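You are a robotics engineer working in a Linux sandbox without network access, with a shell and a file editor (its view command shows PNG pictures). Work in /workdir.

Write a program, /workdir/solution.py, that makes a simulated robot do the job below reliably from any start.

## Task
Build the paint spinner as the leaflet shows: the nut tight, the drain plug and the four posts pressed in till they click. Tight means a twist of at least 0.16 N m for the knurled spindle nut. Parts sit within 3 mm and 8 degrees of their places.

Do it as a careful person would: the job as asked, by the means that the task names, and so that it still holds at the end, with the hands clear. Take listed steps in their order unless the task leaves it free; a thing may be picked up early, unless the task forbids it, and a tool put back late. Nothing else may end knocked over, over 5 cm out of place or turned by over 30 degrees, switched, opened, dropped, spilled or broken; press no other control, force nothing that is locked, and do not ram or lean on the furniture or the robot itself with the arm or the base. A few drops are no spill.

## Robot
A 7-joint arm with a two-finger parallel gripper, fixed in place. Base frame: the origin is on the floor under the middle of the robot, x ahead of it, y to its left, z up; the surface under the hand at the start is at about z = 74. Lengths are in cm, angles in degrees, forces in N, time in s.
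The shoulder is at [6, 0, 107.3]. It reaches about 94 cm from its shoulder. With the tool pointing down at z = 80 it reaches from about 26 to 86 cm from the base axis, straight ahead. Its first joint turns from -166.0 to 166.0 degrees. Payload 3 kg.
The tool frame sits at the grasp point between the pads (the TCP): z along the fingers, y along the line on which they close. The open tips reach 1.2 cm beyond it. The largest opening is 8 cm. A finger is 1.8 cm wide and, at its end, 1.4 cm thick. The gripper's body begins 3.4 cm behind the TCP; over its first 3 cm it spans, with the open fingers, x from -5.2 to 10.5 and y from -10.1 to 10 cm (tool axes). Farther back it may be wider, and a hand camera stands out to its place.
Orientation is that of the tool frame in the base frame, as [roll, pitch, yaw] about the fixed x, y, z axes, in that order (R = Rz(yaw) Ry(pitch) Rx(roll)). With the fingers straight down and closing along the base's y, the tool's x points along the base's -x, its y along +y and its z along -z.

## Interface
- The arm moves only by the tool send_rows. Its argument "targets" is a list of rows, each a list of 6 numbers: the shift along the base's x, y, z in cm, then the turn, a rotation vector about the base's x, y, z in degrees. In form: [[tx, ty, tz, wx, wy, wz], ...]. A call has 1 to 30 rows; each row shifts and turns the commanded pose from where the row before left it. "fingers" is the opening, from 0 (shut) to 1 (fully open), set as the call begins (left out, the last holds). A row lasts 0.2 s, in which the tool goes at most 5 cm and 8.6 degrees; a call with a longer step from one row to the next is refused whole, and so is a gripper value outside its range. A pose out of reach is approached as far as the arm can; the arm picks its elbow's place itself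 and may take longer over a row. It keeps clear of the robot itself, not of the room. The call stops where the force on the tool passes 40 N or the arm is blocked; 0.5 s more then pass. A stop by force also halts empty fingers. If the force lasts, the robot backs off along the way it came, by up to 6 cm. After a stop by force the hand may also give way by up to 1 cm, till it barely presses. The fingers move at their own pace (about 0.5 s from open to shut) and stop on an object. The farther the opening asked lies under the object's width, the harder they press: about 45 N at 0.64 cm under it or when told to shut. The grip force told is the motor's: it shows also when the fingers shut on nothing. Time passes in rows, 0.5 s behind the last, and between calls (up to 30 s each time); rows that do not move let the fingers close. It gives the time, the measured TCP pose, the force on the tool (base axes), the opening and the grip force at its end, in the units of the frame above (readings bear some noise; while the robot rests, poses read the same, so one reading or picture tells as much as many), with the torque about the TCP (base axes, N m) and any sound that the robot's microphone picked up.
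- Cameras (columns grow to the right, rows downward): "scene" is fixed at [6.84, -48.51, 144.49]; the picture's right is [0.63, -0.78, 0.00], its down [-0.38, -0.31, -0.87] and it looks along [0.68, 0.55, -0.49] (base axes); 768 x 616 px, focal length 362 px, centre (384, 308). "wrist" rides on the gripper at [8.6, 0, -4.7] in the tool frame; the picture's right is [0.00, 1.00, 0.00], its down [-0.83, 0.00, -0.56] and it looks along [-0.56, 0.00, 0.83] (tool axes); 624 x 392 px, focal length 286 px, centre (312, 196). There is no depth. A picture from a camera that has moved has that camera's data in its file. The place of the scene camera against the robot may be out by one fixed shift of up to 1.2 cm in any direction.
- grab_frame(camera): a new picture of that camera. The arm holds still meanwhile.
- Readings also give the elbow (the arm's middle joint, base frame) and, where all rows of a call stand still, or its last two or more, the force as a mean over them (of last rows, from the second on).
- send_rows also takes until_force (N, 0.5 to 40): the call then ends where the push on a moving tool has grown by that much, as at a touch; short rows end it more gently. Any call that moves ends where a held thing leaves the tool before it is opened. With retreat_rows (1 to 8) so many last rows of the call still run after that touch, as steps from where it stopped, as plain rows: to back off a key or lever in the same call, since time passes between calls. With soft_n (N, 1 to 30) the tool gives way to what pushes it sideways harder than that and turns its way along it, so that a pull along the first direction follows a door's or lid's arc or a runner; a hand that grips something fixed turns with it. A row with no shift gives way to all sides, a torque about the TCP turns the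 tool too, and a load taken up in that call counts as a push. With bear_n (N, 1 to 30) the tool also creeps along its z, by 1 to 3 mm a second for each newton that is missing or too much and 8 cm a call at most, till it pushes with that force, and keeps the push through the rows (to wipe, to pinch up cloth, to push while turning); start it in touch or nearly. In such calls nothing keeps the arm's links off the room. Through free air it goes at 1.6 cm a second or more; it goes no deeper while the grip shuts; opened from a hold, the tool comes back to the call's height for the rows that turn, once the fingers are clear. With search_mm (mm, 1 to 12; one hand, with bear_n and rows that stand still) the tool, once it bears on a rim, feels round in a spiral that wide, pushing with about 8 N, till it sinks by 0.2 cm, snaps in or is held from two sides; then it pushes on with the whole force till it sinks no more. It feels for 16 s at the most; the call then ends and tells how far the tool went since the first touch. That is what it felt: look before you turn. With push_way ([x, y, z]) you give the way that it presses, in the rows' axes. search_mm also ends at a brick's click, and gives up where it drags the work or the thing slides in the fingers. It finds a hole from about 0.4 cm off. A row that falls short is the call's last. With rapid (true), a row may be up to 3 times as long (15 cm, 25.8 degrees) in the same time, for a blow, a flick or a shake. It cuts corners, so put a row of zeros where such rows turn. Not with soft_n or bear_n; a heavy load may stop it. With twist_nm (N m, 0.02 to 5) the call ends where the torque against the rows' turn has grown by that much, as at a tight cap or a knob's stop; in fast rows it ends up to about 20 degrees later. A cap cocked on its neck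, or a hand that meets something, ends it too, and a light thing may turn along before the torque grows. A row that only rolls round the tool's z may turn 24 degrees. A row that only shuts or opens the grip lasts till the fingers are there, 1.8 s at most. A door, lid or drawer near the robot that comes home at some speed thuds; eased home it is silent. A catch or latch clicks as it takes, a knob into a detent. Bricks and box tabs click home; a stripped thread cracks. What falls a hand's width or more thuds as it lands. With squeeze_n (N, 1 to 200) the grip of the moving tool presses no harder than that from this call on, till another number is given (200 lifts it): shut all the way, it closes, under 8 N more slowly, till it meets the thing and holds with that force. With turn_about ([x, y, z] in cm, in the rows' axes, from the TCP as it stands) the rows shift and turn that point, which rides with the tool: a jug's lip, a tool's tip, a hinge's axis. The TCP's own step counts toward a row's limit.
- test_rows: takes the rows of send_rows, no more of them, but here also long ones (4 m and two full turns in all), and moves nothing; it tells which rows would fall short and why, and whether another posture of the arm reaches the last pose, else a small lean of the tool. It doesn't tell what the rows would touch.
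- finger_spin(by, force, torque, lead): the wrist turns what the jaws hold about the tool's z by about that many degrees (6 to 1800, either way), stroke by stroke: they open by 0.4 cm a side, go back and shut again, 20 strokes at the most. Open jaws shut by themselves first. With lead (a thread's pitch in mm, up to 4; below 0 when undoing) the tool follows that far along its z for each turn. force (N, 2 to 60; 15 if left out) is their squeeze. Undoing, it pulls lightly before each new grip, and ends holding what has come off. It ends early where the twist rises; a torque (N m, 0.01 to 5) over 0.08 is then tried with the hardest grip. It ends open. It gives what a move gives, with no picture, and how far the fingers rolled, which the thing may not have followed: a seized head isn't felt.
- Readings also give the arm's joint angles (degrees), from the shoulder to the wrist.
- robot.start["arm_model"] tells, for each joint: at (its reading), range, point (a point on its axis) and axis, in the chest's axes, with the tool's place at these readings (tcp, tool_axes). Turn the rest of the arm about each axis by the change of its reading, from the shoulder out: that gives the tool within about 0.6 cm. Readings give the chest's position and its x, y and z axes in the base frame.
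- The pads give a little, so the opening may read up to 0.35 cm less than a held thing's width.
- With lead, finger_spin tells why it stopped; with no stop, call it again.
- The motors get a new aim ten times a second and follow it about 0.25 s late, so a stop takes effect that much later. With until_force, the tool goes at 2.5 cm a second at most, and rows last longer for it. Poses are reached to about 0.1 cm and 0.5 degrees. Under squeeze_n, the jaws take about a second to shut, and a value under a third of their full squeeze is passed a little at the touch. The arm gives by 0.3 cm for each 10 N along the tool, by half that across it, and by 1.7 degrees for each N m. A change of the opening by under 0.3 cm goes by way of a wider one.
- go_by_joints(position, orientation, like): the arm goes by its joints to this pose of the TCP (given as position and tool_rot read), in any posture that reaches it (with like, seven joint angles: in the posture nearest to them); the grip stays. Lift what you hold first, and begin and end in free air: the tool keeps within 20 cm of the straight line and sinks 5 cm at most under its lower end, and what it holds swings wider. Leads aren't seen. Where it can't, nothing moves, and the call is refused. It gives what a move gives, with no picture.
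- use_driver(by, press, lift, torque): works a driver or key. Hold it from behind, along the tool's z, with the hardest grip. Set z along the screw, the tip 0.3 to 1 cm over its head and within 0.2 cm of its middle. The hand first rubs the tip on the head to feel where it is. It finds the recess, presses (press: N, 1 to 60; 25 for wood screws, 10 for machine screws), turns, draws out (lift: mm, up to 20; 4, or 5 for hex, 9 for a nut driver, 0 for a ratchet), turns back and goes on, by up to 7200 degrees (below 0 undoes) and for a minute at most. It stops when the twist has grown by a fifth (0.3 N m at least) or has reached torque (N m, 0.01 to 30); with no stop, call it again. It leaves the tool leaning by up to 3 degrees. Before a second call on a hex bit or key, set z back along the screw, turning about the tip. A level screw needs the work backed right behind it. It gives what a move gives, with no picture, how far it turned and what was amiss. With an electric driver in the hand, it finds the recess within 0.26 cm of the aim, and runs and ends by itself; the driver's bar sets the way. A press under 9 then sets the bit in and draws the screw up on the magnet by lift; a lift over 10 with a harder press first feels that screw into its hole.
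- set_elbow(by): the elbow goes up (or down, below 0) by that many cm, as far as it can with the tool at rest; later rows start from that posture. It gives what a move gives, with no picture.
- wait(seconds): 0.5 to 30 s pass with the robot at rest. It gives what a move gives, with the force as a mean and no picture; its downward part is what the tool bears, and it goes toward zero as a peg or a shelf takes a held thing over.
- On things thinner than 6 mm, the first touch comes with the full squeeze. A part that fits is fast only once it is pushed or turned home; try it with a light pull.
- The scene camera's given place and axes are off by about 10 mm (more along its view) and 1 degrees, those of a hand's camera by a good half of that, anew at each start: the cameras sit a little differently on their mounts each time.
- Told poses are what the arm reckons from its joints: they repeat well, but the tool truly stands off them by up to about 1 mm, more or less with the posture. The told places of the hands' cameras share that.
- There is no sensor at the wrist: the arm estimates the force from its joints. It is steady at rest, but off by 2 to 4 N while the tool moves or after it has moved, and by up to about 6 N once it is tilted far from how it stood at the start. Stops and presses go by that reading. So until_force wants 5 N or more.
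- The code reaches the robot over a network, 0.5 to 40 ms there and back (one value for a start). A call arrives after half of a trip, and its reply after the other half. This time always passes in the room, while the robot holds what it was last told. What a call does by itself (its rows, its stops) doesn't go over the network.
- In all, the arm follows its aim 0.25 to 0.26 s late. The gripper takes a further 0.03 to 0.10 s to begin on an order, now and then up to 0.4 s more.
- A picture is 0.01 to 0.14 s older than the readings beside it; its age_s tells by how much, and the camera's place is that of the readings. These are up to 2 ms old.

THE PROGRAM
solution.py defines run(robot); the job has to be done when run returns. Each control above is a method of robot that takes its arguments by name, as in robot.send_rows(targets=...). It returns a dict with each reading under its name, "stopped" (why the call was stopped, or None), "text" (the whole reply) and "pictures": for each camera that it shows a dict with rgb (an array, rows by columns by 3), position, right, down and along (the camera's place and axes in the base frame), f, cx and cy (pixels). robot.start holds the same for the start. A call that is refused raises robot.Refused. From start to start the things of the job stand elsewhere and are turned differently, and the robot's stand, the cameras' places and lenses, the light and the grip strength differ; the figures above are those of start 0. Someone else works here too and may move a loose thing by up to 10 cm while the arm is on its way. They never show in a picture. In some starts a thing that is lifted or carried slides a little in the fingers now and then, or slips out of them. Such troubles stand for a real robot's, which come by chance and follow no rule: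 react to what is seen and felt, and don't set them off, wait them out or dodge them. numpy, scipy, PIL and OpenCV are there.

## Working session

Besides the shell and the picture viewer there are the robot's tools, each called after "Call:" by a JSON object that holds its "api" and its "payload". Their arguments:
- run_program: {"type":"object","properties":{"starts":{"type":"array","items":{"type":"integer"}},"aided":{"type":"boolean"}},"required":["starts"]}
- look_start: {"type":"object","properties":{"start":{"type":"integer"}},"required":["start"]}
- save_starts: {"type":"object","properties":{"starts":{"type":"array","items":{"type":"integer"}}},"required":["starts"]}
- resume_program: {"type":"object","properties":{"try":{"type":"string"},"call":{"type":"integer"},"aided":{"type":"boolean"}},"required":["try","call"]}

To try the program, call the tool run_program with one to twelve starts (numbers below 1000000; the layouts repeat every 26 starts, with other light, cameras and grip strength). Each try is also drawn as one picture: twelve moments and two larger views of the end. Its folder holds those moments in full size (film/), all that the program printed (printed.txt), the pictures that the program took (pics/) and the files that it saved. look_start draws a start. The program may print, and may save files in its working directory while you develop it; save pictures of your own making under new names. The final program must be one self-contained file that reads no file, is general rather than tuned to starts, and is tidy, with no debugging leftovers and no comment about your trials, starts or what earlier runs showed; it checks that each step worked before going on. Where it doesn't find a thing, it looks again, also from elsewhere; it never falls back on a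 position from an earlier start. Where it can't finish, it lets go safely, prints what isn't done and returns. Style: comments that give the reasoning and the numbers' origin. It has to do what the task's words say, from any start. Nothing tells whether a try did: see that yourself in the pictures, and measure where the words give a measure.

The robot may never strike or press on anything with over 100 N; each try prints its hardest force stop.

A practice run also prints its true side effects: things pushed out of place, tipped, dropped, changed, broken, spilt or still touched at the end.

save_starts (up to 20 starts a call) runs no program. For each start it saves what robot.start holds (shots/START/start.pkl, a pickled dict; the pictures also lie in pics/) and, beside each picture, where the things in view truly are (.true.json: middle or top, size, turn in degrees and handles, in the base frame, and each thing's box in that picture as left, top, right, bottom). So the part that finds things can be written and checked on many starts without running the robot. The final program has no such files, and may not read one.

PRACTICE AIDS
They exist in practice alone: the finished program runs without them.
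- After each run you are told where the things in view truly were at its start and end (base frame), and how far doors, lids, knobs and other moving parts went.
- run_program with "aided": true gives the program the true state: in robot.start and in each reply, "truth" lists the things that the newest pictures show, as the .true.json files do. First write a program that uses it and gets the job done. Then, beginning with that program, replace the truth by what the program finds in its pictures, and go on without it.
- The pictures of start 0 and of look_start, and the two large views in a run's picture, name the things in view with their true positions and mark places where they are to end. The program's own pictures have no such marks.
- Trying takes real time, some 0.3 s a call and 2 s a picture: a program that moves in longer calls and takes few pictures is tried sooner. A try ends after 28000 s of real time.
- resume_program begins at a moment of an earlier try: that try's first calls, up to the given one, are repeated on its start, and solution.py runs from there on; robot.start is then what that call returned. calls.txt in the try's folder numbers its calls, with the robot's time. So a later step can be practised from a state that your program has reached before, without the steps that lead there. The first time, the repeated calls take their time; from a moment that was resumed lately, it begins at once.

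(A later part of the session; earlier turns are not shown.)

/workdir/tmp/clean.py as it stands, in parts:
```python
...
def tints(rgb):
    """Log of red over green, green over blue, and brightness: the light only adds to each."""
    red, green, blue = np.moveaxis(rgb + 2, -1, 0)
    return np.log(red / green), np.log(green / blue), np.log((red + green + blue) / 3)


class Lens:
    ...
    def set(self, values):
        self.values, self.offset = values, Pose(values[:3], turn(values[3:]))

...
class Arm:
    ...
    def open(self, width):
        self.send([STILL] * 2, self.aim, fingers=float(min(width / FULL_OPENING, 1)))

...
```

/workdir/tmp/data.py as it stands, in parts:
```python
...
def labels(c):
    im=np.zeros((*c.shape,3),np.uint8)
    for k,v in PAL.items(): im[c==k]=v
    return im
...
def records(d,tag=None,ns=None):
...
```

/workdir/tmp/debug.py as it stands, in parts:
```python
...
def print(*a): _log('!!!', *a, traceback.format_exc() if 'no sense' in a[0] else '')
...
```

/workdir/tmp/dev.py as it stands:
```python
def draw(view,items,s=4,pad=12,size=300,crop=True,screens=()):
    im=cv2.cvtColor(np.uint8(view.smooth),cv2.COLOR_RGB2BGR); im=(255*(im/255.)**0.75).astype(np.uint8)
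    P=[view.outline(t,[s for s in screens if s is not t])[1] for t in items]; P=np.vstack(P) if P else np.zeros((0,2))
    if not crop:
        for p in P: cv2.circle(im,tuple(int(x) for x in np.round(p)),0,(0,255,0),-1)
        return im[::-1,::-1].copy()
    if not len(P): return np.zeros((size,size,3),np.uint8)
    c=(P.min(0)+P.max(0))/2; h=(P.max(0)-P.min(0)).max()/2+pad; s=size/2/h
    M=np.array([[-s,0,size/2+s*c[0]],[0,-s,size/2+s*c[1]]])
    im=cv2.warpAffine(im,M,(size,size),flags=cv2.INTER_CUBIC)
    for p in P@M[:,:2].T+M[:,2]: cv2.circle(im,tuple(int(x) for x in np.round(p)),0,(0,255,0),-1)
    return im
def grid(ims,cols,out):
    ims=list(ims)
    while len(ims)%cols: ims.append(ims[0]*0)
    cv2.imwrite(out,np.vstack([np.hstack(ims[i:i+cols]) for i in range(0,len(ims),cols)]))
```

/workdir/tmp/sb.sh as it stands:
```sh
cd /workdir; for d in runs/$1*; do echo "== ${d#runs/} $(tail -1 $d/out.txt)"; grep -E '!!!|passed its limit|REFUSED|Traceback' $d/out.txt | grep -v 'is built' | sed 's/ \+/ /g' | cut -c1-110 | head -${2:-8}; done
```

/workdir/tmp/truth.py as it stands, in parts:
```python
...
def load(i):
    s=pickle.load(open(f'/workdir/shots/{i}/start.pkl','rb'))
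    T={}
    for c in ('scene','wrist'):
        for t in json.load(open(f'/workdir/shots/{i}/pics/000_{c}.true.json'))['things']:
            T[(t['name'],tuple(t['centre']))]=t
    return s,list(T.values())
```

Call:
{"api": "run_program", "payload": {"starts": [140,141,142,143,144,145,146,147,148,149,150,151], "aided": true}}

```text
start 140: the program ran to its end; ended at 643 s after 678 calls; force stops 0; side effects: none; picture: runs/048_start140/film.png
truly, at the start (base frame, cm): splash bowl middle [56.9, 62.6, 76.5], turned -5.0 degrees; spacer sleeve middle [92.4, 1.2, 74.7], turned -152.0 degrees; ball bearing middle [60.2, -19.8, 74.5], turned 89.0 degrees; paint shield middle [84.8, -7.3, 74.6], turned -36.0 degrees; spinner hub middle [71.4, -2.2, 75.6], turned 57.0 degrees; wide washer middle [77.2, -4.5, 74.1], turned -96.0 degrees; red spinner arm middle [79.4, 10.3, 75.4], turned -3.0 degrees; yellow spinner arm middle [70.3, 4.3, 75.8], turned 5.0 degrees; drain plug middle [56.6, -14.2, 75.3], turned 52.0 degrees; red canvas post middle [80.8, 19.0, 76.0], turned 113.0 degrees; red canvas post middle [72.4, 45.7, 76.0], turned 142.0 degrees; yellow canvas post middle [58.0, 44.2, 75.6], turned -8.0 degrees; yellow canvas post middle [49.0, 0.9, 75.6], turned 18.0 degrees; knurled spindle nut middle [75.6, -9.6, 74.7], turned 25.0 degrees; cast spinner foot middle [69.0, 33.0, 81.4], turned -90.0 degrees
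truly, at the end (base frame, cm): splash bowl middle [56.9, 62.6, 76.5], turned -5.0 degrees; spacer sleeve middle [92.4, 1.2, 74.7], turned -152.0 degrees; ball bearing middle [60.2, -19.8, 74.5], turned 89.0 degrees; paint shield middle [84.8, -7.3, 74.6], turned -36.0 degrees; spinner hub middle [71.4, -2.2, 75.6], turned 57.0 degrees; wide washer middle [77.2, -4.5, 74.1], turned -96.0 degrees; red spinner arm middle [79.4, 10.3, 75.4], turned -3.0 degrees; yellow spinner arm middle [70.3, 4.3, 75.8], turned 5.0 degrees; drain plug middle [56.6, -14.2, 75.3], turned 52.0 degrees; red canvas post middle [80.8, 19.0, 76.0], turned 113.0 degrees; red canvas post middle [72.4, 45.7, 76.0], turned 142.0 degrees; yellow canvas post middle [58.0, 44.2, 75.6], turned -8.0 degrees; yellow canvas post middle [49.0, 0.9, 75.6], turned 18.0 degrees; knurled spindle nut middle [75.6, -9.6, 74.7], turned 25.0 degrees

start 141: the program ran to its end; ended at 1068 s after 568 calls; force stops 0; side effects: none; picture: runs/048_start141/film.png
truly, at the start (base frame, cm): splash bowl middle [69.3, 51.8, 76.5], turned -99.0 degrees; spacer sleeve middle [47.8, -16.7, 74.7], turned 145.0 degrees; ball bearing middle [89.5, -14.1, 74.5], turned 124.0 degrees; paint shield middle [81.7, -11.7, 74.6], turned -156.0 degrees; spinner hub middle [75.0, -26.0, 75.6], turned -87.0 degrees; wide washer middle [73.9, -8.2, 74.1], turned -83.0 degrees; red spinner arm middle [76.2, 5.1, 75.8], turned 4.0 degrees; yellow spinner arm middle [74.5, -0.1, 75.8], turned -1.0 degrees; drain plug middle [50.7, 26.3, 75.3], turned 147.0 degrees; red canvas post middle [62.8, 35.6, 76.0], turned 0.0 degrees; red canvas post middle [61.2, 16.7, 76.0], turned -169.0 degrees; yellow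 canvas post middle [64.2, 8.4, 74.7], turned 0.0 degrees; yellow canvas post middle [62.2, -13.4, 75.6], turned 151.0 degrees; knurled spindle nut middle [55.2, -3.6, 74.7], turned 80.0 degrees
truly, at the end (base frame, cm): splash bowl middle [74.1, 27.9, 78.5], turned -91.0 degrees; spacer sleeve middle [74.0, 28.0, 80.9], turned 165.0 degrees; paint shield middle [74.1, 28.0, 83.3], turned -136.0 degrees; spinner hub middle [74.1, 28.0, 85.6], turned -90.0 degrees; wide washer middle [74.0, 28.0, 87.3], turned -56.0 degrees; red spinner arm middle [74.1, 28.0, 86.0], turned 91.0 degrees; yellow spinner arm middle [74.1, 28.0, 86.8], turned 1.0 degrees; drain plug middle [64.7, 28.1, 77.3], turned 147.0 degrees; red canvas post middle [74.0, 36.0, 87.7], turned 61.0 degrees; red canvas post middle [74.2, 20.0, 87.7], turned -169.0 degrees; yellow canvas post middle [82.1, 28.1, 88.1], turned 101.0 degrees; yellow canvas post middle [66.1, 27.9, 88.1], turned 170.0 degrees; knurled spindle nut middle [74.0, 28.0, 88.2], turned 100.0 degrees; cast spinner foot middle [74.0, 28.0, 81.4], turned -90.0 degrees

start 142: the program ran to its end; ended at 1185 s after 653 calls; force stops 0; side effects: none; picture: runs/048_start142/film.png
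truly, at the start (base frame, cm): splash bowl middle [60.7, 43.4, 76.5], turned 85.0 degrees; spacer sleeve middle [76.8, 1.6, 74.7], turned -22.0 degrees; ball bearing middle [50.0, -29.4, 74.5], turned -4.0 degrees; paint shield middle [75.3, -38.0, 74.6], turned -64.0 degrees; spinner hub middle [60.1, -25.1, 75.6], turned -117.0 degrees; wide washer middle [83.6, -30.8, 74.1], turned -54.0 degrees; red spinner arm middle [73.7, -9.8, 75.8], turned 7.0 degrees; yellow spinner arm middle [75.2, -17.2, 75.8], turned 5.0 degrees; drain plug middle [68.9, 1.8, 75.3], turned -145.0 degrees; red canvas post middle [81.7, -23.1, 76.0], turned 60.0 degrees; red canvas post middle [63.4, 21.1, 76.0], turned -61.0 degrees; yellow canvas post middle [88.4, -18.6, 75.6], turned -6.0 degrees; yellow canvas post middle [52.2, -19.3, 75.6], turned 87.0 degrees; knurled spindle nut middle [92.0, -12.4, 74.7], turned -84.0 degrees
truly, at the end (base frame, cm): splash bowl middle [73.9, 13.0, 78.5], turned -90.0 degrees; spacer sleeve middle [74.0, 13.0, 80.9], turned 14.0 degrees; paint shield middle [74.0, 13.0, 83.3], turned -164.0 degrees; spinner hub middle [74.0, 13.0, 85.6], turned 177.0 degrees; wide washer middle [74.0, 13.0, 87.3], turned -35.0 degrees; red spinner arm middle [74.1, 13.0, 86.0], turned 86.0 degrees; yellow spinner arm middle [74.1, 13.0, 86.8], turned -4.0 degrees; drain plug middle [64.5, 12.9, 77.3], turned -165.0 degrees; red canvas post middle [73.6, 5.0, 87.7], turned -100.0 degrees; red canvas post middle [74.6, 21.0, 87.7], turned 0.0 degrees; yellow canvas post middle [82.1, 12.5, 88.1], turned 15.0 degrees; yellow canvas post middle [66.1, 13.5, 88.1], turned 98.0 degrees; knurled spindle nut middle [74.0, 13.0, 88.2], turned 151.0 degrees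; cast spinner foot middle [74.0, 13.0, 81.4], turned -90.0 degrees

start 143: the program ran to its end; ended at 1314 s after 725 calls; force stops 0; side effects: none; picture: runs/048_start143/film.png
truly, at the start (base frame, cm): splash bowl middle [17.6, 77.4, 76.5], turned 109.0 degrees; spacer sleeve middle [67.5, 48.0, 74.7], turned 57.0 degrees; ball bearing middle [60.9, 20.9, 74.5], turned -22.0 degrees; paint shield middle [78.6, 18.1, 74.6], turned 167.0 degrees; spinner hub middle [31.5, 38.5, 75.6], turned -92.0 degrees; wide washer middle [78.0, 32.6, 74.1], turned -63.0 degrees; red spinner arm middle [60.9, 48.3, 75.8], turned 49.0 degrees; yellow spinner arm middle [72.2, 44.3, 74.4], turned 38.0 degrees; drain plug middle [71.0, 51.8, 75.3], turned 44.0 degrees; red canvas post middle [64.9, 26.4, 76.0], turned 162.0 degrees; red canvas post middle [52.5, 53.4, 76.0], turned 55.0 degrees; yellow canvas post middle [55.5, 27.1, 75.6], turned 38.0 degrees; yellow canvas post middle [72.1, 36.0, 75.6], turned -177.0 degrees; knurled spindle nut middle [54.1, 32.4, 74.7], turned -79.0 degrees; cast spinner foot middle [43.1, 61.5, 81.4], turned -45.0 degrees
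truly, at the end (base frame, cm): splash bowl middle [43.2, 61.6, 78.5], turned -46.0 degrees; spacer sleeve middle [43.1, 61.6, 80.9], turned 83.0 degrees; paint shield middle [43.2, 61.5, 83.3], turned -134.0 degrees; spinner hub middle [43.2, 61.5, 85.6], turned -138.0 degrees; wide washer middle [43.2, 61.5, 87.3], turned -165.0 degrees; red spinner arm middle [43.1, 61.5, 86.0], turned -47.0 degrees; yellow spinner arm middle [43.1, 61.6, 86.8], turned 42.0 degrees; drain plug middle [36.5, 55.0, 77.3], turned -127.0 degrees; red canvas post middle [48.6, 55.7, 87.7], turned -148.0 degrees; red canvas post middle [37.7, 67.4, 87.7], turned 96.0 degrees; yellow canvas post middle [49.1, 66.9, 88.1], turned 97.0 degrees; yellow canvas post middle [37.2, 56.2, 88.1], turned -178.0 degrees; knurled spindle nut middle [43.1, 61.5, 88.2], turned -71.0 degrees; cast spinner foot middle [43.1, 61.5, 81.4], turned -45.0 degrees

start 144: the program ran to its end; ended at 1248 s after 688 calls; force stops 0; side effects: none; picture: runs/048_start144/film.png
truly, at the start (base frame, cm): splash bowl middle [60.2, 48.1, 76.5], turned -4.0 degrees; spacer sleeve middle [48.1, -2.0, 74.7], turned 157.0 degrees; ball bearing middle [37.4, -2.4, 74.5], turned 56.0 degrees; paint shield middle [60.0, -33.6, 74.6], turned 92.0 degrees; spinner hub middle [89.1, -14.6, 75.6], turned -56.0 degrees; wide washer middle [58.5, -14.0, 74.1], turned -60.0 degrees; red spinner arm middle [56.4, 6.2, 74.4], turned 5.0 degrees; yellow spinner arm middle [72.7, -13.0, 75.6], turned 9.0 degrees; drain plug middle [49.8, -6.3, 75.3], turned -3.0 degrees; red canvas post middle [56.9, -3.2, 76.0], turned 25.0 degrees; red canvas post middle [68.7, 32.0, 76.0], turned -68.0 degrees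; yellow canvas post middle [83.4, 19.5, 75.6], turned 81.0 degrees; yellow canvas post middle [82.0, -5.9, 75.6], turned 117.0 degrees; knurled spindle nut middle [63.7, -25.5, 74.7], turned -82.0 degrees; cast spinner foot middle [69.0, 18.0, 81.4], turned -90.0 degrees
truly, at the end (base frame, cm): splash bowl middle [69.1, 18.1, 78.5], turned -89.0 degrees; spacer sleeve middle [69.0, 18.0, 80.9], turned 177.0 degrees; paint shield middle [69.0, 18.0, 83.3], turned 112.0 degrees; spinner hub middle [69.0, 18.0, 85.6], turned 180.0 degrees; wide washer middle [69.0, 18.0, 87.3], turned -69.0 degrees; red spinner arm middle [69.0, 18.0, 86.0], turned -90.0 degrees; yellow spinner arm middle [69.0, 18.0, 86.8], turned 1.0 degrees; drain plug middle [59.7, 18.0, 77.3], turned -63.0 degrees; red canvas post middle [69.1, 26.0, 87.7], turned 46.0 degrees; red canvas post middle [69.0, 10.0, 87.7], turned -18.0 degrees; yellow canvas post middle [61.0, 17.8, 88.1], turned 123.0 degrees; yellow canvas post middle [77.0, 18.1, 88.1], turned 128.0 degrees; knurled spindle nut middle [69.0, 18.0, 88.2], turned -61.0 degrees; cast spinner foot middle [69.0, 18.0, 81.4], turned -90.0 degrees

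start 145: the program ran to its end; ended at 1199 s after 655 calls; force stops 0; side effects: none; picture: runs/048_start145/film.png
truly, at the start (base frame, cm): splash bowl middle [57.8, 51.5, 76.5], turned -74.0 degrees; spacer sleeve middle [59.8, -11.2, 74.7], turned -147.0 degrees; ball bearing middle [54.2, 15.4, 74.5], turned 109.0 degrees; paint shield middle [46.6, -13.0, 74.6], turned -165.0 degrees; spinner hub middle [89.9, -10.5, 75.6], turned 52.0 degrees; wide washer middle [75.5, -23.5, 74.1], turned -92.0 degrees; red spinner arm middle [65.4, -1.0, 75.5], turned -2.0 degrees; yellow spinner arm middle [75.5, -6.7, 75.8], turned -2.0 degrees; drain plug middle [81.7, 34.9, 75.3], turned -37.0 degrees; red canvas post middle [69.6, 11.3, 76.0], turned 23.0 degrees; red canvas post middle [87.0, 15.7, 76.0], turned 46.0 degrees; yellow canvas post middle [58.7, 7.3, 75.6], turned 87.0 degrees; knurled spindle nut middle [50.2, 9.3, 74.7], turned -12.0 degrees
truly, at the end (base frame, cm): splash bowl middle [73.9, 22.9, 78.5], turned -92.0 degrees; spacer sleeve middle [74.0, 23.0, 80.9], turned -128.0 degrees; paint shield middle [73.9, 22.9, 83.3], turned -145.0 degrees; spinner hub middle [74.0, 23.0, 85.6], turned 94.0 degrees; wide washer middle [74.0, 22.9, 87.3], turned -143.0 degrees; red spinner arm middle [74.0, 23.0, 86.0], turned 95.0 degrees; yellow spinner arm middle [74.0, 23.0, 86.8], turned 5.0 degrees; drain plug middle [64.5, 23.3, 77.3], turned 103.0 degrees; red canvas post middle [73.4, 31.0, 87.7], turned 84.0 degrees; red canvas post middle [74.7, 15.0, 87.7], turned -4.0 degrees; yellow canvas post middle [66.1, 22.3, 88.1], turned 107.0 degrees; yellow canvas post middle [82.0, 23.7, 88.1], turned -107.0 degrees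; knurled spindle nut middle [74.0, 22.9, 88.2], turned 7.0 degrees; cast spinner foot middle [74.0, 22.9, 81.4], turned -90.0 degrees

start 146: the program ran to its end; ended at 2017 s after 1259 calls; force stops 0; side effects: none; picture: runs/048_start146/film.png
truly, at the start (base frame, cm): splash bowl middle [79.0, -12.0, 76.5], turned -56.0 degrees; spacer sleeve middle [48.4, -27.6, 74.7], turned 65.0 degrees; ball bearing middle [42.2, -67.3, 74.5], turned 171.0 degrees; paint shield middle [31.3, -42.2, 74.6], turned -35.0 degrees; spinner hub middle [67.7, -49.0, 75.6], turned -171.0 degrees; wide washer middle [26.3, -56.2, 74.1], turned -144.0 degrees; red spinner arm middle [44.3, -52.0, 75.8], turned -42.0 degrees; yellow spinner arm middle [41.5, -56.8, 75.8], turned -45.0 degrees; drain plug middle [22.9, -61.3, 75.3], turned 134.0 degrees; red canvas post middle [49.1, -51.6, 75.3], turned -27.0 degrees; red canvas post middle [45.6, -23.2, 76.0], turned -77.0 degrees; yellow canvas post middle [49.6, -32.4, 75.6], turned -171.0 degrees; yellow canvas post middle [55.9, -61.1, 75.6], turned -61.0 degrees; knurled spindle nut middle [36.6, -71.5, 74.7], turned 95.0 degrees
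truly, at the end (base frame, cm): splash bowl middle [61.7, -36.1, 78.5], turned -135.0 degrees; spacer sleeve middle [48.4, -27.6, 74.7], turned 65.0 degrees; ball bearing middle [42.2, -67.3, 74.5], turned 171.0 degrees; paint shield middle [31.3, -42.2, 74.6], turned -35.0 degrees; wide washer middle [26.3, -56.2, 74.1], turned -144.0 degrees; red spinner arm middle [44.2, -52.1, 75.8], turned -43.0 degrees; yellow spinner arm middle [41.5, -56.8, 75.8], turned -45.0 degrees; drain plug middle [19.5, -65.3, 75.3], turned 144.0 degrees; red canvas post middle [48.8, -51.6, 74.7], turned -51.0 degrees; red canvas post middle [45.6, -23.2, 76.0], turned -77.0 degrees; yellow canvas post middle [57.0, -10.1, 75.6], turned 159.0 degrees; yellow canvas post middle [55.9, -61.1, 75.6], turned -61.0 degrees; knurled spindle nut middle [36.6, -71.5, 74.7], turned 95.0 degrees

start 147: the program ran to its end; ended at 1456 s after 832 calls; force stops 0; side effects: none; picture: runs/048_start147/film.png
truly, at the start (base frame, cm): splash bowl middle [53.2, 37.2, 76.5], turned -107.0 degrees; spacer sleeve middle [48.1, -4.2, 74.7], turned 83.0 degrees; ball bearing middle [48.7, -31.5, 74.5], turned 96.0 degrees; paint shield middle [77.0, -31.4, 74.6], turned -150.0 degrees; spinner hub middle [47.8, -24.5, 75.6], turned -121.0 degrees; wide washer middle [68.4, -28.6, 74.1], turned -69.0 degrees; red spinner arm middle [72.4, -14.3, 75.8], turned -5.0 degrees; yellow spinner arm middle [69.5, -20.8, 75.8], turned 0.0 degrees; drain plug middle [54.8, 5.2, 75.3], turned 65.0 degrees; red canvas post middle [57.7, -24.4, 76.0], turned 90.0 degrees; red canvas post middle [78.1, -2.7, 76.0], turned -78.0 degrees; yellow canvas post middle [56.2, -10.8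, 75.6], turned 163.0 degrees; yellow canvas post middle [94.1, -11.4, 75.6], turned -30.0 degrees; knurled spindle nut middle [53.6, -0.4, 74.7], turned -60.0 degrees
truly, at the end (base frame, cm): splash bowl middle [68.9, 8.0, 78.5], turned -89.0 degrees; spacer sleeve middle [68.9, 8.0, 80.9], turned 92.0 degrees; paint shield middle [68.9, 8.0, 83.3], turned -141.0 degrees; spinner hub middle [68.9, 8.0, 85.6], turned -178.0 degrees; wide washer middle [68.8, 8.0, 87.3], turned -66.0 degrees; red spinner arm middle [68.9, 8.0, 86.0], turned 92.0 degrees; yellow spinner arm middle [68.9, 8.0, 86.8], turned 2.0 degrees; drain plug middle [59.5, 7.8, 77.3], turned -115.0 degrees; red canvas post middle [69.2, 0.0, 87.7], turned 89.0 degrees; red canvas post middle [68.7, 16.0, 87.7], turned 162.0 degrees; yellow canvas post middle [76.9, 8.3, 88.1], turned 111.0 degrees; yellow canvas post middle [60.9, 7.8, 88.1], turned 16.0 degrees; knurled spindle nut middle [68.8, 8.0, 88.2], turned -50.0 degrees; cast spinner foot middle [68.8, 8.0, 81.4], turned -98.0 degrees

start 148: the program ran to its end; ended at 1128 s after 621 calls; force stops 0; side effects: none; picture: runs/048_start148/film.png
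truly, at the start (base frame, cm): splash bowl middle [62.7, 45.8, 76.5], turned 147.0 degrees; spacer sleeve middle [81.7, -3.3, 74.7], turned -138.0 degrees; ball bearing middle [72.1, -38.8, 74.5], turned -151.0 degrees; paint shield middle [55.1, -10.9, 74.6], turned 168.0 degrees; spinner hub middle [49.0, 17.4, 75.6], turned 28.0 degrees; wide washer middle [78.7, -24.9, 74.1], turned -110.0 degrees; red spinner arm middle [67.0, -4.1, 75.8], turned 3.0 degrees; yellow spinner arm middle [71.0, -11.4, 75.8], turned 4.0 degrees; drain plug middle [55.3, 21.7, 75.3], turned -132.0 degrees; red canvas post middle [80.6, -17.8, 76.0], turned 152.0 degrees; red canvas post middle [75.6, 5.0, 74.7], turned -179.0 degrees; yellow canvas post middle [55.9, 4.9, 75.6], turned 148.0 degrees; yellow canvas post middle [86.6, 7.8, 75.6], turned 80.0 degrees; knurled spindle nut middle [61.9, 4.3, 74.7], turned -42.0 degrees; cast spinner foot middle [69.0, 18.0, 81.4], turned -90.0 degrees
truly, at the end (base frame, cm): splash bowl middle [68.8, 18.0, 78.5], turned -90.0 degrees; spacer sleeve middle [69.0, 18.0, 80.9], turned 178.0 degrees; paint shield middle [69.0, 18.0, 83.3], turned -173.0 degrees; spinner hub middle [69.0, 18.0, 85.6], turned -2.0 degrees; wide washer middle [68.9, 18.0, 87.3], turned -115.0 degrees; red spinner arm middle [69.0, 18.1, 86.0], turned 88.0 degrees; yellow spinner arm middle [69.0, 18.0, 86.8], turned -2.0 degrees; drain plug middle [59.4, 18.0, 77.3], turned 58.0 degrees; red canvas post middle [69.3, 26.1, 87.7], turned 172.0 degrees; red canvas post middle [68.7, 10.1, 87.7], turned 120.0 degrees; yellow canvas post middle [77.0, 17.7, 88.1], turned 76.0 degrees; yellow canvas post middle [61.0, 18.4, 88.1], turned 80.0 degrees;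 knurled spindle nut middle [68.9, 18.0, 88.2], turned 67.0 degrees; cast spinner foot middle [68.9, 18.0, 81.4], turned -90.0 degrees

start 149: the program ran to its end; ended at 1119 s after 626 calls; force stops 0; side effects: none; picture: runs/048_start149/film.png
truly, at the start (base frame, cm): splash bowl middle [87.4, 5.5, 76.5], turned 88.0 degrees; spacer sleeve middle [79.3, -41.1, 74.7], turned -109.0 degrees; ball bearing middle [39.9, -33.4, 74.5], turned 44.0 degrees; paint shield middle [23.9, -48.7, 74.6], turned 105.0 degrees; spinner hub middle [49.1, -64.8, 75.6], turned -159.0 degrees; wide washer middle [48.0, -52.5, 74.1], turned -128.0 degrees; red spinner arm middle [49.9, -34.5, 75.4], turned -49.0 degrees; yellow spinner arm middle [58.6, -53.1, 75.4], turned -33.0 degrees; drain plug middle [55.9, -27.3, 75.3], turned 73.0 degrees; red canvas post middle [47.6, -21.4, 76.0], turned -78.0 degrees; red canvas post middle [35.0, -58.2, 76.0], turned -44.0 degrees; yellow canvas post middle [40.0, -46.3, 75.6], turned 9.0 degrees; yellow canvas post middle [45.2, -48.5, 75.6], turned -93.0 degrees; knurled spindle nut middle [46.9, -58.6, 74.7], turned -119.0 degrees
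truly, at the end (base frame, cm): splash bowl middle [72.2, -25.5, 78.5], turned -136.0 degrees; spacer sleeve middle [72.1, -25.4, 80.9], turned 139.0 degrees; paint shield middle [72.2, -25.5, 83.3], turned 84.0 degrees; spinner hub middle [72.2, -25.5, 85.6], turned 136.0 degrees; wide washer middle [72.1, -25.5, 87.3], turned -156.0 degrees; red spinner arm middle [72.2, -25.5, 86.0], turned 47.0 degrees; yellow spinner arm middle [72.2, -25.5, 86.8], turned -44.0 degrees; drain plug middle [65.7, -18.8, 77.3], turned -177.0 degrees; red canvas post middle [77.7, -19.6, 87.7], turned -97.0 degrees; red canvas post middle [66.7, -31.3, 87.7], turned -102.0 degrees; yellow canvas post middle [66.4, -19.9, 88.1], turned -11.0 degrees; yellow canvas post middle [78.0, -31.0, 88.1], turned -113.0 degrees; knurled spindle nut middle [72.1, -25.5, 88.2], turned -139.0 degrees; cast spinner foot middle [72.1, -25.5, 81.4], turned -135.0 degrees

start 150: the program ran to its end; ended at 1100 s after 598 calls; force stops 0; side effects: none; picture: runs/048_start150/film.png
truly, at the start (base frame, cm): splash bowl middle [62.1, 50.7, 76.5], turned 62.0 degrees; spacer sleeve middle [91.6, -3.1, 74.7], turned -143.0 degrees; ball bearing middle [49.3, 7.3, 74.5], turned 124.0 degrees; paint shield middle [84.6, -15.0, 74.6], turned 29.0 degrees; spinner hub middle [70.7, -11.9, 75.6], turned -134.0 degrees; wide washer middle [77.2, -15.0, 74.1], turned -95.0 degrees; red spinner arm middle [76.0, 1.0, 75.8], turned -4.0 degrees; yellow spinner arm middle [76.7, -4.8, 75.8], turned 5.0 degrees; drain plug middle [83.5, -27.6, 75.3], turned -141.0 degrees; red canvas post middle [55.1, 2.4, 76.0], turned 168.0 degrees; red canvas post middle [94.5, 1.8,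 76.0], turned 98.0 degrees; yellow canvas post middle [54.5, -12.7, 75.6], turned 138.0 degrees; yellow canvas post middle [55.7, -23.5, 75.6], turned 90.0 degrees; knurled spindle nut middle [69.8, -27.1, 74.7], turned 134.0 degrees; cast spinner foot middle [74.0, 23.0, 81.4], turned -90.0 degrees
truly, at the end (base frame, cm): splash bowl middle [74.0, 22.9, 78.5], turned -91.0 degrees; spacer sleeve middle [74.0, 23.0, 80.9], turned 16.0 degrees; paint shield middle [74.0, 23.0, 83.3], turned 59.0 degrees; spinner hub middle [74.0, 23.0, 85.6], turned 179.0 degrees; wide washer middle [74.0, 23.0, 87.3], turned -86.0 degrees; red spinner arm middle [74.0, 23.0, 86.0], turned 88.0 degrees; yellow spinner arm middle [74.0, 23.0, 86.8], turned 0.0 degrees; drain plug middle [64.6, 23.1, 77.3], turned 69.0 degrees; red canvas post middle [74.2, 31.0, 87.7], turned -172.0 degrees; red canvas post middle [73.7, 15.0, 87.7], turned -172.0 degrees; yellow canvas post middle [82.0, 22.9, 88.1], turned 159.0 degrees; yellow canvas post middle [66.0, 23.0, 88.1], turned 110.0 degrees; knurled spindle nut middle [74.0, 23.0, 88.2], turned 154.0 degrees; cast spinner foot middle [74.0, 23.0, 81.4], turned -90.0 degrees

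start 151: the program ran to its end; ended at 1018 s after 540 calls; force stops 0; side effects: none; picture: runs/048_start151/film.png
truly, at the start (base frame, cm): splash bowl middle [52.0, 47.9, 76.5], turned -97.0 degrees; spacer sleeve middle [55.0, -26.3, 74.7], turned -174.0 degrees; ball bearing middle [49.2, -18.9, 74.5], turned -138.0 degrees; paint shield middle [76.0, -15.8, 74.6], turned -118.0 degrees; spinner hub middle [84.4, -10.8, 75.6], turned 29.0 degrees; wide washer middle [61.1, -14.4, 74.1], turned -91.0 degrees; red spinner arm middle [72.1, 1.6, 75.8], turned 2.0 degrees; yellow spinner arm middle [70.5, -5.5, 75.8], turned -1.0 degrees; drain plug middle [59.2, 2.0, 75.3], turned 110.0 degrees; red canvas post middle [51.4, 27.4, 76.0], turned -24.0 degrees; red canvas post middle [54.2, -5.4, 76.0], turned -76.0 degrees; yellow canvas post middle [55.8, 20.6, 75.6], turned 177.0 degrees; yellow canvas post middle [50.7, 8.0, 75.6], turned 14.0 degrees; knurled spindle nut middle [60.5, -19.5, 74.7], turned -128.0 degrees
truly, at the end (base frame, cm): splash bowl middle [69.0, 22.9, 78.5], turned -93.0 degrees; spacer sleeve middle [69.0, 22.9, 80.9], turned -173.0 degrees; paint shield middle [69.0, 23.0, 83.3], turned -98.0 degrees; spinner hub middle [69.1, 23.0, 85.6], turned -89.0 degrees; wide washer middle [69.0, 23.0, 87.3], turned -116.0 degrees; red spinner arm middle [69.0, 23.0, 86.0], turned 92.0 degrees; yellow spinner arm middle [69.1, 23.0, 86.8], turned 2.0 degrees; drain plug middle [59.7, 23.3, 77.3], turned 60.0 degrees; red canvas post middle [68.7, 31.0, 87.7], turned 7.0 degrees; red canvas post middle [69.3, 15.0, 87.7], turned -66.0 degrees; yellow canvas post middle [77.1, 23.3, 88.1], turned 147.0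 degrees; yellow canvas post middle [61.1, 22.8, 88.1], turned 34.0 degrees; knurled spindle nut middle [69.0, 23.0, 88.2], turned -108.0 degrees; cast spinner foot middle [69.0, 23.0, 81.4], turned -90.0 degrees
```

```bash
cd /workdir; sh tmp/sb.sh 048 22; head -40 runs/048_start140/out.txt | cut -c1-200
```

```text
== 048_start140  678 END clock 643.4 cpu 29 pictures 240
 42 !!! Setback: the foot is not to be seen. 
 85 !!! Setback: the foot is not to be seen. 
 170 !!! Setback: the wooden stand is not to be seen. 
 248 !!! Setback: the wooden stand is not to be seen. 
 345 !!! Setback: the wooden stand is not to be seen. 
 448 !!! Setback: the wooden stand is not to be seen. 
 558 !!! Setback: the wooden stand is not to be seen. 
 676 !!! Setback: the wooden stand is not to be seen. 
 678 !!! Not done: bowl not in place, plug not in place, sleeve not in place, bearing not in place, shield not
== 048_start141  568 END clock 1067.6 cpu 62 pictures 102
== 048_start142  653 END clock 1184.8 cpu 83 pictures 119
 116 !!! Setback: the fingers missed the sleeve. 
== 048_start143  725 END clock 1314.1 cpu 70 pictures 119
 419 !!! Setback: the red arm does not go down. 
== 048_start144  688 END clock 1247.8 cpu 85 pictures 126
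 346 !!! Setback: the hub slipped out of the fingers. 
== 048_start145  655 END clock 1198.5 cpu 85 pictures 114
== 048_start146 1259 END clock 2017.2 cpu 145 pictures 242
 312 !!! Setback: the fingers missed the plug. 
 459 !!! Setback: no grip brings the plug to its place. 
 595 !!! Setback: no grip brings the plug to its place. 
 737 !!! Setback: no grip brings the plug to its place. 
 882 !!! Setback: no grip brings the plug to its place. 
1022 !!! Setback: no grip brings the plug to its place. 
1159 !!! Setback: no grip brings the plug to its place. 
1257 !!! Setback: the plug slipped out of the fingers. 
1259 !!! Not done: plug not in place, sleeve not in place, bearing not in place, shield not in place, hub not 
== 048_start147  832 END clock 1456.3 cpu 139 pictures 157
 93 !!! Setback: the yellow post slipped out of the fingers. 
== 048_start148  621 END clock 1128.0 cpu 74 pictures 112
== 048_start149  626 END clock 1118.8 cpu 80 pictures 122
 517 !!! Setback: the red post slipped out of the fingers. 
== 048_start150  598 END clock 1099.9 cpu 69 pictures 109
 206 !!! Setback: the fingers missed the bearing. 
== 048_start151  540 END clock 1017.9 cpu 70 pictures 99
   0 survey 0
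  42   find_foot support 0.09 foot true [69.0, 33.0, 81.4] err [-4.62  1.34  0.05] tilt 0/0
  42 !!! Setback: the foot is not to be seen. 
  42 survey 1
  85   find_foot support 0.09 foot true [69.0, 33.0, 81.4] err [-3.77  3.59  0.05] tilt 0/0
  85 !!! Setback: the foot is not to be seen. 
  85 survey 2
 132   find_foot support 0.86 foot true [69.0, 33.0, 81.4] err [-0.04 -0.    0.05] tilt 0/0
 170 !!! Setback: the wooden stand is not to be seen. 
 170 survey 3
 218   find_foot support 0.86 foot true [69.0, 33.0, 81.4] err [-0.05  0.03  0.05] tilt 0/0
 248 !!! Setback: the wooden stand is not to be seen. 
 248 survey 4
 299   find_foot support 0.86 foot true [69.0, 33.0, 81.4] err [-0.05  0.01  0.05] tilt 0/0
 345 !!! Setback: the wooden stand is not to be seen. 
 345 survey 5
 398   find_foot support 0.86 foot true [69.0, 33.0, 81.4] err [-0.04  0.    0.05] tilt 0/0
 448 !!! Setback: the wooden stand is not to be seen. 
 448 survey 6
 504   find_foot support 0.81 foot true [69.0, 33.0, 81.4] err [-0.06  0.01  0.05] tilt 0/0
 558 !!! Setback: the wooden stand is not to be seen. 
 558 survey 7
 618   find_foot support 0.87 foot true [69.0, 33.0, 81.4] err [-0.03 -0.02  0.05] tilt 0/0
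 676 !!! Setback: the wooden stand is not to be seen. 
 678 !!! Not done: bowl not in place, plug not in place, sleeve not in place, bearing not in place, shield not in place, hub not in place, red arm not in place, yellow arm not in place, washer not in 
 678 END clock 643.4 cpu 29 pictures 240
```

```bash
cd /workdir && sed -n 1,96p src/d_fit.py; cat > tmp/t1.py <<'E'
exec(open('/workdir/tmp/data.py').read())
R=list(records('048_start140',ns=range(0,43)))
print([(r.n,r.tags[0]) for r in R]); lens=R[-1].lens; print(lens.table_tint)
for r in R: r.view.lens=lens
sel=[R[i] for i in (1,2,3,8)]
f=lambda im:cv2.resize(im[::-1,::-1],(390,245),interpolation=cv2.INTER_AREA)
cv2.imwrite('tmp/v.png',np.vstack([np.hstack([f(np.uint8(r.view.smooth[...,::-1])) for r in sel]),np.hstack([f(labels(r.view.colours)) for r in sel])]))
E
OMP_NUM_THREADS=1 python tmp/t1.py
```

```text
# ---------------------------------------------------------------- pictures

# The hand camera's told place in the tool frame; its axes are right, down and along.
MOUNT = Pose((8.58, 0, -4.71), np.array([(0, 1, 0), (-0.827, 0, -0.5622), (-0.5622, 0, 0.827)]).T)
FAINT_EDGE, CLEAR_EDGE = 0.025, 0.10  # contrast of the pictures' grain, and of a plain edge


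def tints(rgb):
    """Log of red over green, green over blue, and brightness: the light only adds to each."""
    red, green, blue = np.moveaxis(rgb + 2, -1, 0)
    return np.log(red / green), np.log(green / blue), np.log((red + green + blue) / 3)


class Lens:
    """How the camera sits off its told place, and how the table looks through it."""

    def __init__(self):
        self.values, self.offset, self.table_tint = np.zeros(6), Pose(), None

    def set(self, values):
        self.values, self.offset = values, Pose(values[:3], turn(values[3:]))

    def balance(self, views):
        """The table is the one large brown surface; the floor and the walls are much greyer."""
        warm, yellow, light = tints(np.array([view.smooth[::4, ::4] for view in views]))
        brown = (abs(warm - yellow) < 0.12) & (light > np.log(60))
        brown &= warm > np.percentile(warm[brown], 85) - 0.07
        self.table_tint = [np.median(tint[brown]) for tint in (warm, yellow, light)]


class View:
    """A picture and where it was taken from."""

    def __init__(self, picture, lens, opening):
        axes = np.array([picture[key] for key in ("right", "down", "along")], float).T
        self.told = Pose(picture["position"], Rotation.from_matrix(axes).as_matrix())
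        self.f, self.centre = picture["f"], np.array([picture["cx"], picture["cy"]]) - 0.5
        self.smooth = cv2.GaussianBlur(np.asarray(picture["rgb"], np.float32), (0, 0), 0.7)
        self.size = np.array(self.smooth.shape[1::-1])
        self.lens, self.opening = lens, opening
        self.mask_fingers()

    @property
    def camera(self):
        return self.told @ self.lens.offset

    def pixels(self, points):
        q = self.camera.into(points)
        return self.centre + self.f * q[..., :2] / np.maximum(q[..., 2:], 0.01)

    def mask(self, bodies):
        """The pixels covered by convex bodies, each given by its corners."""
        mask = np.zeros(self.smooth.shape[:2], np.uint8)
        for corners in bodies:
            corners = corners[self.camera.into(corners)[:, 2] > 1]
            if len(corners):
                hull = cv2.convexHull(np.round(self.pixels(corners)).astype(np.int32))
                cv2.fillConvexPoly(mask, hull, 1)
                cv2.polylines(mask, [hull], True, 1, 4)
        return mask > 0

    def mask_fingers(self):
        tool = self.told @ MOUNT.inverse()
        finger = np.array([(x, self.opening / 2 + y, z) for x in (-1, 1)
                           for y, z in ((0, 1.15), (1.5, 1.15), (0, -3), (2.6, -3))])
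        self.fingers = self.mask([tool.out(finger * [1, side, 1]) for side in (-1, 1)])

    def shows(self, points):
        """Which points lie in the picture and not behind a finger, and their rows and columns."""
        pixels = self.pixels(points)
        seen = np.all((pixels > 4) & (pixels < self.size - 5), -1)
        column, row = np.moveaxis((pixels * seen[..., None] + 0.5).astype(int), -1, 0)
        return seen & ~self.fingers[row, column], (row, column)

    def sees(self, points, screens):
        """Which points it shows with none of the screening things before them."""
        seen, eye = self.shows(points)[0], self.camera.p
        middle = points.mean(0) if len(points) else eye
        way, spread = unit(middle - eye), length(points - middle).max(initial=0)
        for screen in screens:
            if seen.any() and length(np.cross(screen.centre - eye, way)) < screen.shape.ball + spread:
                seen[seen] = ~screen.shape.hides(screen.pose.into(points[seen]), screen.pose.into(eye))
        return seen

    def colours(self):
        """Each pixel's colour. The limits lie between the materials' measured tints, less the table's."""
        warm, yellow, light = (a - b for a, b in zip(tints(self.smooth), self.lens.table_tint))
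        brown, plain = warm + yellow, abs(warm - yellow) < 0.22
        rules = {
            RED: (warm - yellow > 0.22) & (light > -1.5),
            YELLOW: (yellow > 0.45) & (warm > -0.3) & (light > -1.5),
            GREEN: (warm < -0.6) & (yellow > -0.1),
            BLUE: brown < -1.08,
            SLATE: (brown < -0.6) & plain,
            BLACK: (brown < -0.12) & (light < -0.5) | (light < -1.5),
[(5, 'views_along'), (7, 'views_along'), (10, 'views_along'), (12, 'views_along'), (15, 'views_along'), (18, 'views_along'), (26, 'views_of'), (28, 'views_of'), (32, 'views_of'), (35, 'views_of'), (38, 'views_of'), (42, 'views_of')]
[np.float32(0.09423485), np.float32(-0.015603681), np.float32(4.7613244)]
```

View /workdir/tmp/v.png

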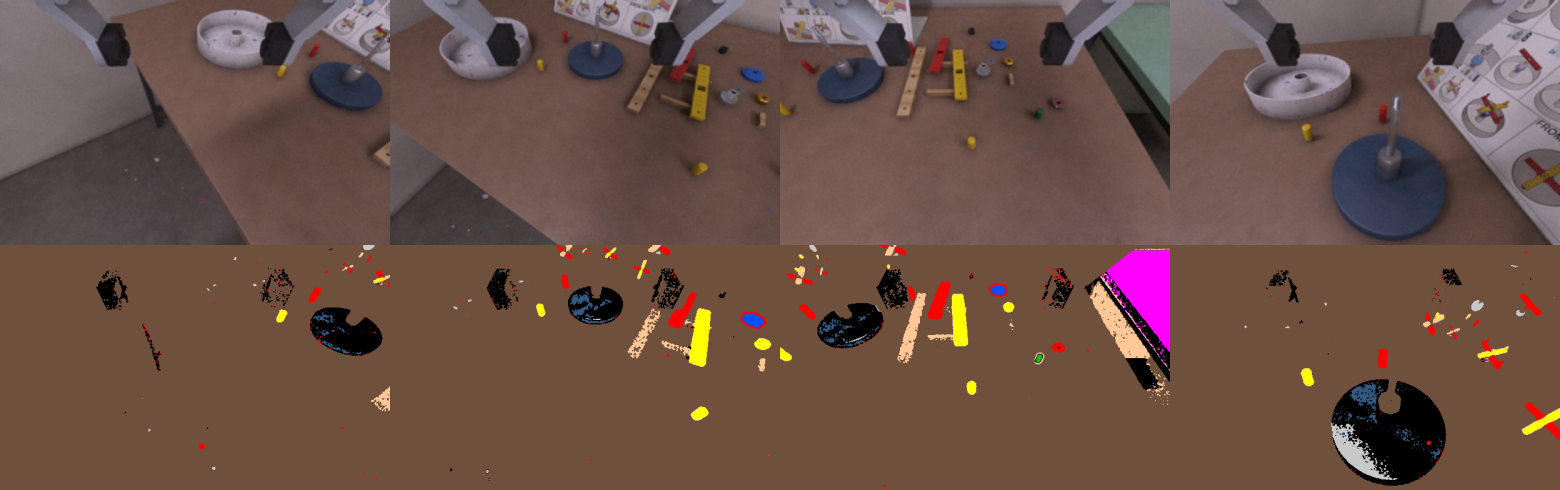

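```bash
cd /workdir && cat > tmp/t1.py <<'E'
exec(open('/workdir/tmp/data.py').read())
seen=set()
for d in sorted(glob.glob('/workdir/runs/0[234]*_start*'))[::-1]:
    n=int(d.split('start')[1])
    if n in seen or not os.path.exists(d+'/rec.pkl'): continue
    R=pickle.load(open(d+'/rec.pkl','rb'))
    if len(R)<12 or 'find_foot' not in R[0]['tags']: continue
    seen.add(n)
    V=[r.view for r in records(d,ns=[r['n'] for r in R[:6]])]
    warm,yellow,light=tints(np.array([v.smooth[::4,::4] for v in V]))
    old=np.array(R[8]['tint'])
    b=warm+yellow; lit=light>np.median(light)-0.5
    m=lit&(b>np.percentile(b[lit],85)-0.12)
    new=np.array([np.median(t[m]) for t in (warm,yellow,light)])
    print('%3d'%n,'new',new,'w-y %.2f'%(new[0]-new[1]),'diff',new-old,'share %.2f'%m.mean())
E
OMP_NUM_THREADS=1 python tmp/t1.py | sort -k1 -n | awk '{print}' | cut -c1-90
```

```text
  0 new [0.25 0.26 4.68] w-y -0.01 diff [ 0.  0. -0.] share 0.45
  1 new [0.23 0.25 4.65] w-y -0.02 diff [0. 0. 0.] share 0.41
  3 new [0.37 0.35 4.47] w-y 0.02 diff [ 0.  0. -0.] share 0.52
  4 new [0.32 0.3  4.49] w-y 0.02 diff [ 0.  0. -0.] share 0.53
  5 new [0.21 0.24 4.61] w-y -0.03 diff [ 0.  0. -0.] share 0.38
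  6 new [0.22 0.19 4.68] w-y 0.03 diff [0. 0. 0.] share 0.52
  7 new [0.29 0.3  4.62] w-y -0.01 diff [0. 0. 0.] share 0.49
  8 new [0.31 0.34 4.58] w-y -0.03 diff [0. 0. 0.] share 0.45
  9 new [0.29 0.29 4.77] w-y 0.00 diff [0. 0. 0.] share 0.42
 10 new [0.26 0.23 4.62] w-y 0.02 diff [0. 0. 0.] share 0.47
 11 new [0.18 0.19 4.61] w-y -0.02 diff [ 0.  0. -0.] share 0.47
 12 new [0.24 0.23 4.57] w-y 0.01 diff [0. 0. 0.] share 0.48
 26 new [0.22 0.23 4.64] w-y -0.01 diff [ 0.  0. -0.] share 0.45
 28 new [0.29 0.3  4.63] w-y -0.00 diff [ 0.  0. -0.] share 0.52
 29 new [0.25 0.29 4.56] w-y -0.04 diff [ 0.  0. -0.] share 0.52
 30 new [0.27 0.3  4.51] w-y -0.03 diff [ 0.  0. -0.] share 0.51
 33 new [0.3  0.31 4.6 ] w-y -0.01 diff [0. 0. 0.] share 0.50
 34 new [0.25 0.22 4.73] w-y 0.03 diff [0. 0. 0.] share 0.46
 39 new [0.22 0.24 4.71] w-y -0.03 diff [0. 0. 0.] share 0.42
 40 new [0.26 0.29 4.61] w-y -0.03 diff [ 0.  0. -0.] share 0.52
 41 new [0.25 0.27 4.64] w-y -0.02 diff [0. 0. 0.] share 0.46
 42 new [0.29 0.32 4.72] w-y -0.03 diff [ 0.  0. -0.] share 0.40
 43 new [0.31 0.3  4.51] w-y 0.02 diff [ 0.  0. -0.] share 0.49
 44 new [0.28 0.29 4.58] w-y -0.00 diff [ 0.  0. -0.] share 0.50
 45 new [0.26 0.3  4.64] w-y -0.04 diff [ 0.  0. -0.] share 0.39
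 46 new [0.28 0.31 4.5 ] w-y -0.04 diff [ 0.  0. -0.] share 0.47
 47 new [0.26 0.32 4.54] w-y -0.06 diff [ 0.  0. -0.] share 0.49
 48 new [0.15 0.21 4.54] w-y -0.06 diff [ 0.  0. -0.] share 0.51
 49 new [0.27 0.33 4.57] w-y -0.05 diff [ 0.  0. -0.] share 0.51
 50 new [0.28 0.31 4.57] w-y -0.03 diff [ 0.  0. -0.] share 0.48
 51 new [0.31 0.36 4.71] w-y -0.05 diff [0. 0. 0.] share 0.41
 53 new [0.28 0.31 4.64] w-y -0.02 diff [ 0.  0. -0.] share 0.42
 54 new [0.27 0.32 4.59] w-y -0.05 diff [ 0.  0. -0.] share 0.51
 57 new [0.25 0.3  4.63] w-y -0.04 diff [ 0.  0. -0.] share 0.37
 60 new [0.28 0.31 4.61] w-y -0.03 diff [0. 0. 0.] share 0.46
 65 new [0.31 0.36 4.62] w-y -0.05 diff [ 0.  0. -0.] share 0.41
 66 new [0.25 0.3  4.68] w-y -0.04 diff [ 0.  0. -0.] share 0.50
 92 new [0.23 0.28 4.57] w-y -0.05 diff [ 0.  0. -0.] share 0.51
 93 new [0.25 0.29 4.48] w-y -0.03 diff [ 0.  0. -0.] share 0.47
 97 new [0.3  0.32 4.69] w-y -0.02 diff [ 0.  0. -0.] share 0.39
 98 new [0.31 0.31 4.58] w-y -0.00 diff [ 0.  0. -0.] share 0.48
 99 new [0.19 0.22 4.6 ] w-y -0.03 diff [0. 0. 0.] share 0.50
100 new [0.28 0.32 4.53] w-y -0.04 diff [ 0.  0. -0.] share 0.51
103 new [0.26 0.3  4.58] w-y -0.04 diff [0. 0. 0.] share 0.41
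104 new [0.27 0.27 4.65] w-y -0.00 diff [ 0.  0. -0.] share 0.45
105 new [0.22 0.21 4.62] w-y 0.01 diff [ 0.  0. -0.] share 0.41
106 new [0.26 0.31 4.56] w-y -0.05 diff [ 0.  0. -0.] share 0.51
107 new [0.23 0.29 4.54] w-y -0.05 diff [ 0.  0. -0.] share 0.51
108 new [0.34 0.37 4.56] w-y -0.02 diff [ 0.  0. -0.] share 0.51
109 new [0.24 0.25 4.75] w-y -0.01 diff [ 0.  0. -0.] share 0.37
110 new [0.27 0.28 4.54] w-y -0.01 diff [ 0.  0. -0.] share 0.53
111 new [0.25 0.28 4.64] w-y -0.03 diff [0. 0. 0.] share 0.51
112 new [0.18 0.23 4.61] w-y -0.04 diff [0. 0. 0.] share 0.47
113 new [0.29 0.31 4.72] w-y -0.02 diff [0. 0. 0.] share 0.41
114 new [0.25 0.29 4.57] w-y -0.04 diff [ 0.  0. -0.] share 0.49
115 new [0.23 0.28 4.73] w-y -0.04 diff [0. 0. 0.] share 0.47
116 new [0.23 0.25 4.68] w-y -0.02 diff [0. 0. 0.] share 0.47
117 new [0.29 0.34 4.77] w-y -0.05 diff [ 0.  0. -0.] share 0.41
120 new [0.29 0.32 4.53] w-y -0.02 diff [ 0.  0. -0.] share 0.39
121 new [0.24 0.23 4.57] w-y 0.01 diff [0. 0. 0.] share 0.49
122 new [0.29 0.34 4.55] w-y -0.05 diff [ 0.  0. -0.] share 0.50
127 new [0.26 0.26 4.55] w-y 0.00 diff [ 0.  0. -0.] share 0.51
128 new [0.26 0.28 4.58] w-y -0.02 diff [ 0.  0. -0.] share 0.48
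136 new [0.31 0.35 4.63] w-y -0.03 diff [ 0.  0. -0.] share 0.51
138 new [0.25 0.26 4.67] w-y -0.01 diff [0. 0. 0.] share 0.47
140 new [0.28 0.09 4.47] w-y 0.19 diff [ 0.18  0.11 -0.29] share 0.48
141 new [0.23 0.29 4.6 ] w-y -0.06 diff [ 0.  0. -0.] share 0.46
142 new [0.28 0.34 4.67] w-y -0.06 diff [0. 0. 0.] share 0.47
143 new [0.28 0.27 4.65] w-y 0.01 diff [ 0.  0. -0.] share 0.42
144 new [0.24 0.25 4.67] w-y -0.00 diff [ 0.  0. -0.] share 0.50
145 new [0.25 0.23 4.61] w-y 0.01 diff [ 0.  0. -0.] share 0.47
146 new [0.25 0.24 4.6 ] w-y 0.01 diff [ 0.  0. -0.] share 0.40
147 new [0.27 0.3  4.7 ] w-y -0.04 diff [0. 0. 0.] share 0.49
148 new [0.35 0.37 4.5 ] w-y -0.02 diff [ 0.  0. -0.] share 0.51
149 new [0.28 0.33 4.52] w-y -0.05 diff [ 0.  0. -0.] share 0.40
150 new [0.28 0.28 4.59] w-y -0.00 diff [0. 0. 0.] share 0.47
151 new [0.3  0.29 4.5 ] w-y 0.01 diff [ 0.  0. -0.] share 0.51
```

Call:
{"api": "save_starts", "payload": {"starts": [1001,1002,1003,1004,1005,1006,1007,1008,1009,1010,1011,1012,1013,1014,1015,1016,1017,1018,1019,1020]}}

```text
shots/1001: start.pkl, pics/000_scene.true.json, pics/000_wrist.true.json
shots/1002: start.pkl, pics/000_scene.true.json, pics/000_wrist.true.json
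shots/1003: start.pkl, pics/000_scene.true.json, pics/000_wrist.true.json
shots/1004: start.pkl, pics/000_scene.true.json, pics/000_wrist.true.json
shots/1005: start.pkl, pics/000_scene.true.json, pics/000_wrist.true.json
shots/1006: start.pkl, pics/000_scene.true.json, pics/000_wrist.true.json
shots/1007: start.pkl, pics/000_scene.true.json, pics/000_wrist.true.json
shots/1008: start.pkl, pics/000_scene.true.json, pics/000_wrist.true.json
shots/1009: start.pkl, pics/000_scene.true.json, pics/000_wrist.true.json
shots/1010: start.pkl, pics/000_scene.true.json, pics/000_wrist.true.json
shots/1011: start.pkl, pics/000_scene.true.json, pics/000_wrist.true.json
shots/1012: start.pkl, pics/000_scene.true.json, pics/000_wrist.true.json
shots/1013: start.pkl, pics/000_scene.true.json, pics/000_wrist.true.json
shots/1014: start.pkl, pics/000_scene.true.json, pics/000_wrist.true.json
shots/1015: start.pkl, pics/000_scene.true.json, pics/000_wrist.true.json
shots/1016: start.pkl, pics/000_scene.true.json, pics/000_wrist.true.json
shots/1017: start.pkl, pics/000_scene.true.json, pics/000_wrist.true.json
shots/1018: start.pkl, pics/000_scene.true.json, pics/000_wrist.true.json
shots/1019: start.pkl, pics/000_scene.true.json, pics/000_wrist.true.json
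shots/1020: start.pkl, pics/000_scene.true.json, pics/000_wrist.true.json
```

Call:
{"api": "save_starts", "payload": {"starts": [1021,1022,1023,1024,1025,1026,1027,1028,1029,1030,1031,1032,1033,1034,1035,1036,1037,1038,1039,1040]}}

```text
shots/1021: start.pkl, pics/000_scene.true.json, pics/000_wrist.true.json
shots/1022: start.pkl, pics/000_scene.true.json, pics/000_wrist.true.json
shots/1023: start.pkl, pics/000_scene.true.json, pics/000_wrist.true.json
shots/1024: start.pkl, pics/000_scene.true.json, pics/000_wrist.true.json
shots/1025: start.pkl, pics/000_scene.true.json, pics/000_wrist.true.json
shots/1026: start.pkl, pics/000_scene.true.json, pics/000_wrist.true.json
shots/1027: start.pkl, pics/000_scene.true.json, pics/000_wrist.true.json
shots/1028: start.pkl, pics/000_scene.true.json, pics/000_wrist.true.json
shots/1029: start.pkl, pics/000_scene.true.json, pics/000_wrist.true.json
shots/1030: start.pkl, pics/000_scene.true.json, pics/000_wrist.true.json
shots/1031: start.pkl, pics/000_scene.true.json, pics/000_wrist.true.json
shots/1032: start.pkl, pics/000_scene.true.json, pics/000_wrist.true.json
shots/1033: start.pkl, pics/000_scene.true.json, pics/000_wrist.true.json
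shots/1034: start.pkl, pics/000_scene.true.json, pics/000_wrist.true.json
shots/1035: start.pkl, pics/000_scene.true.json, pics/000_wrist.true.json
shots/1036: start.pkl, pics/000_scene.true.json, pics/000_wrist.true.json
shots/1037: start.pkl, pics/000_scene.true.json, pics/000_wrist.true.json
shots/1038: start.pkl, pics/000_scene.true.json, pics/000_wrist.true.json
shots/1039: start.pkl, pics/000_scene.true.json, pics/000_wrist.true.json
shots/1040: start.pkl, pics/000_scene.true.json, pics/000_wrist.true.json
```

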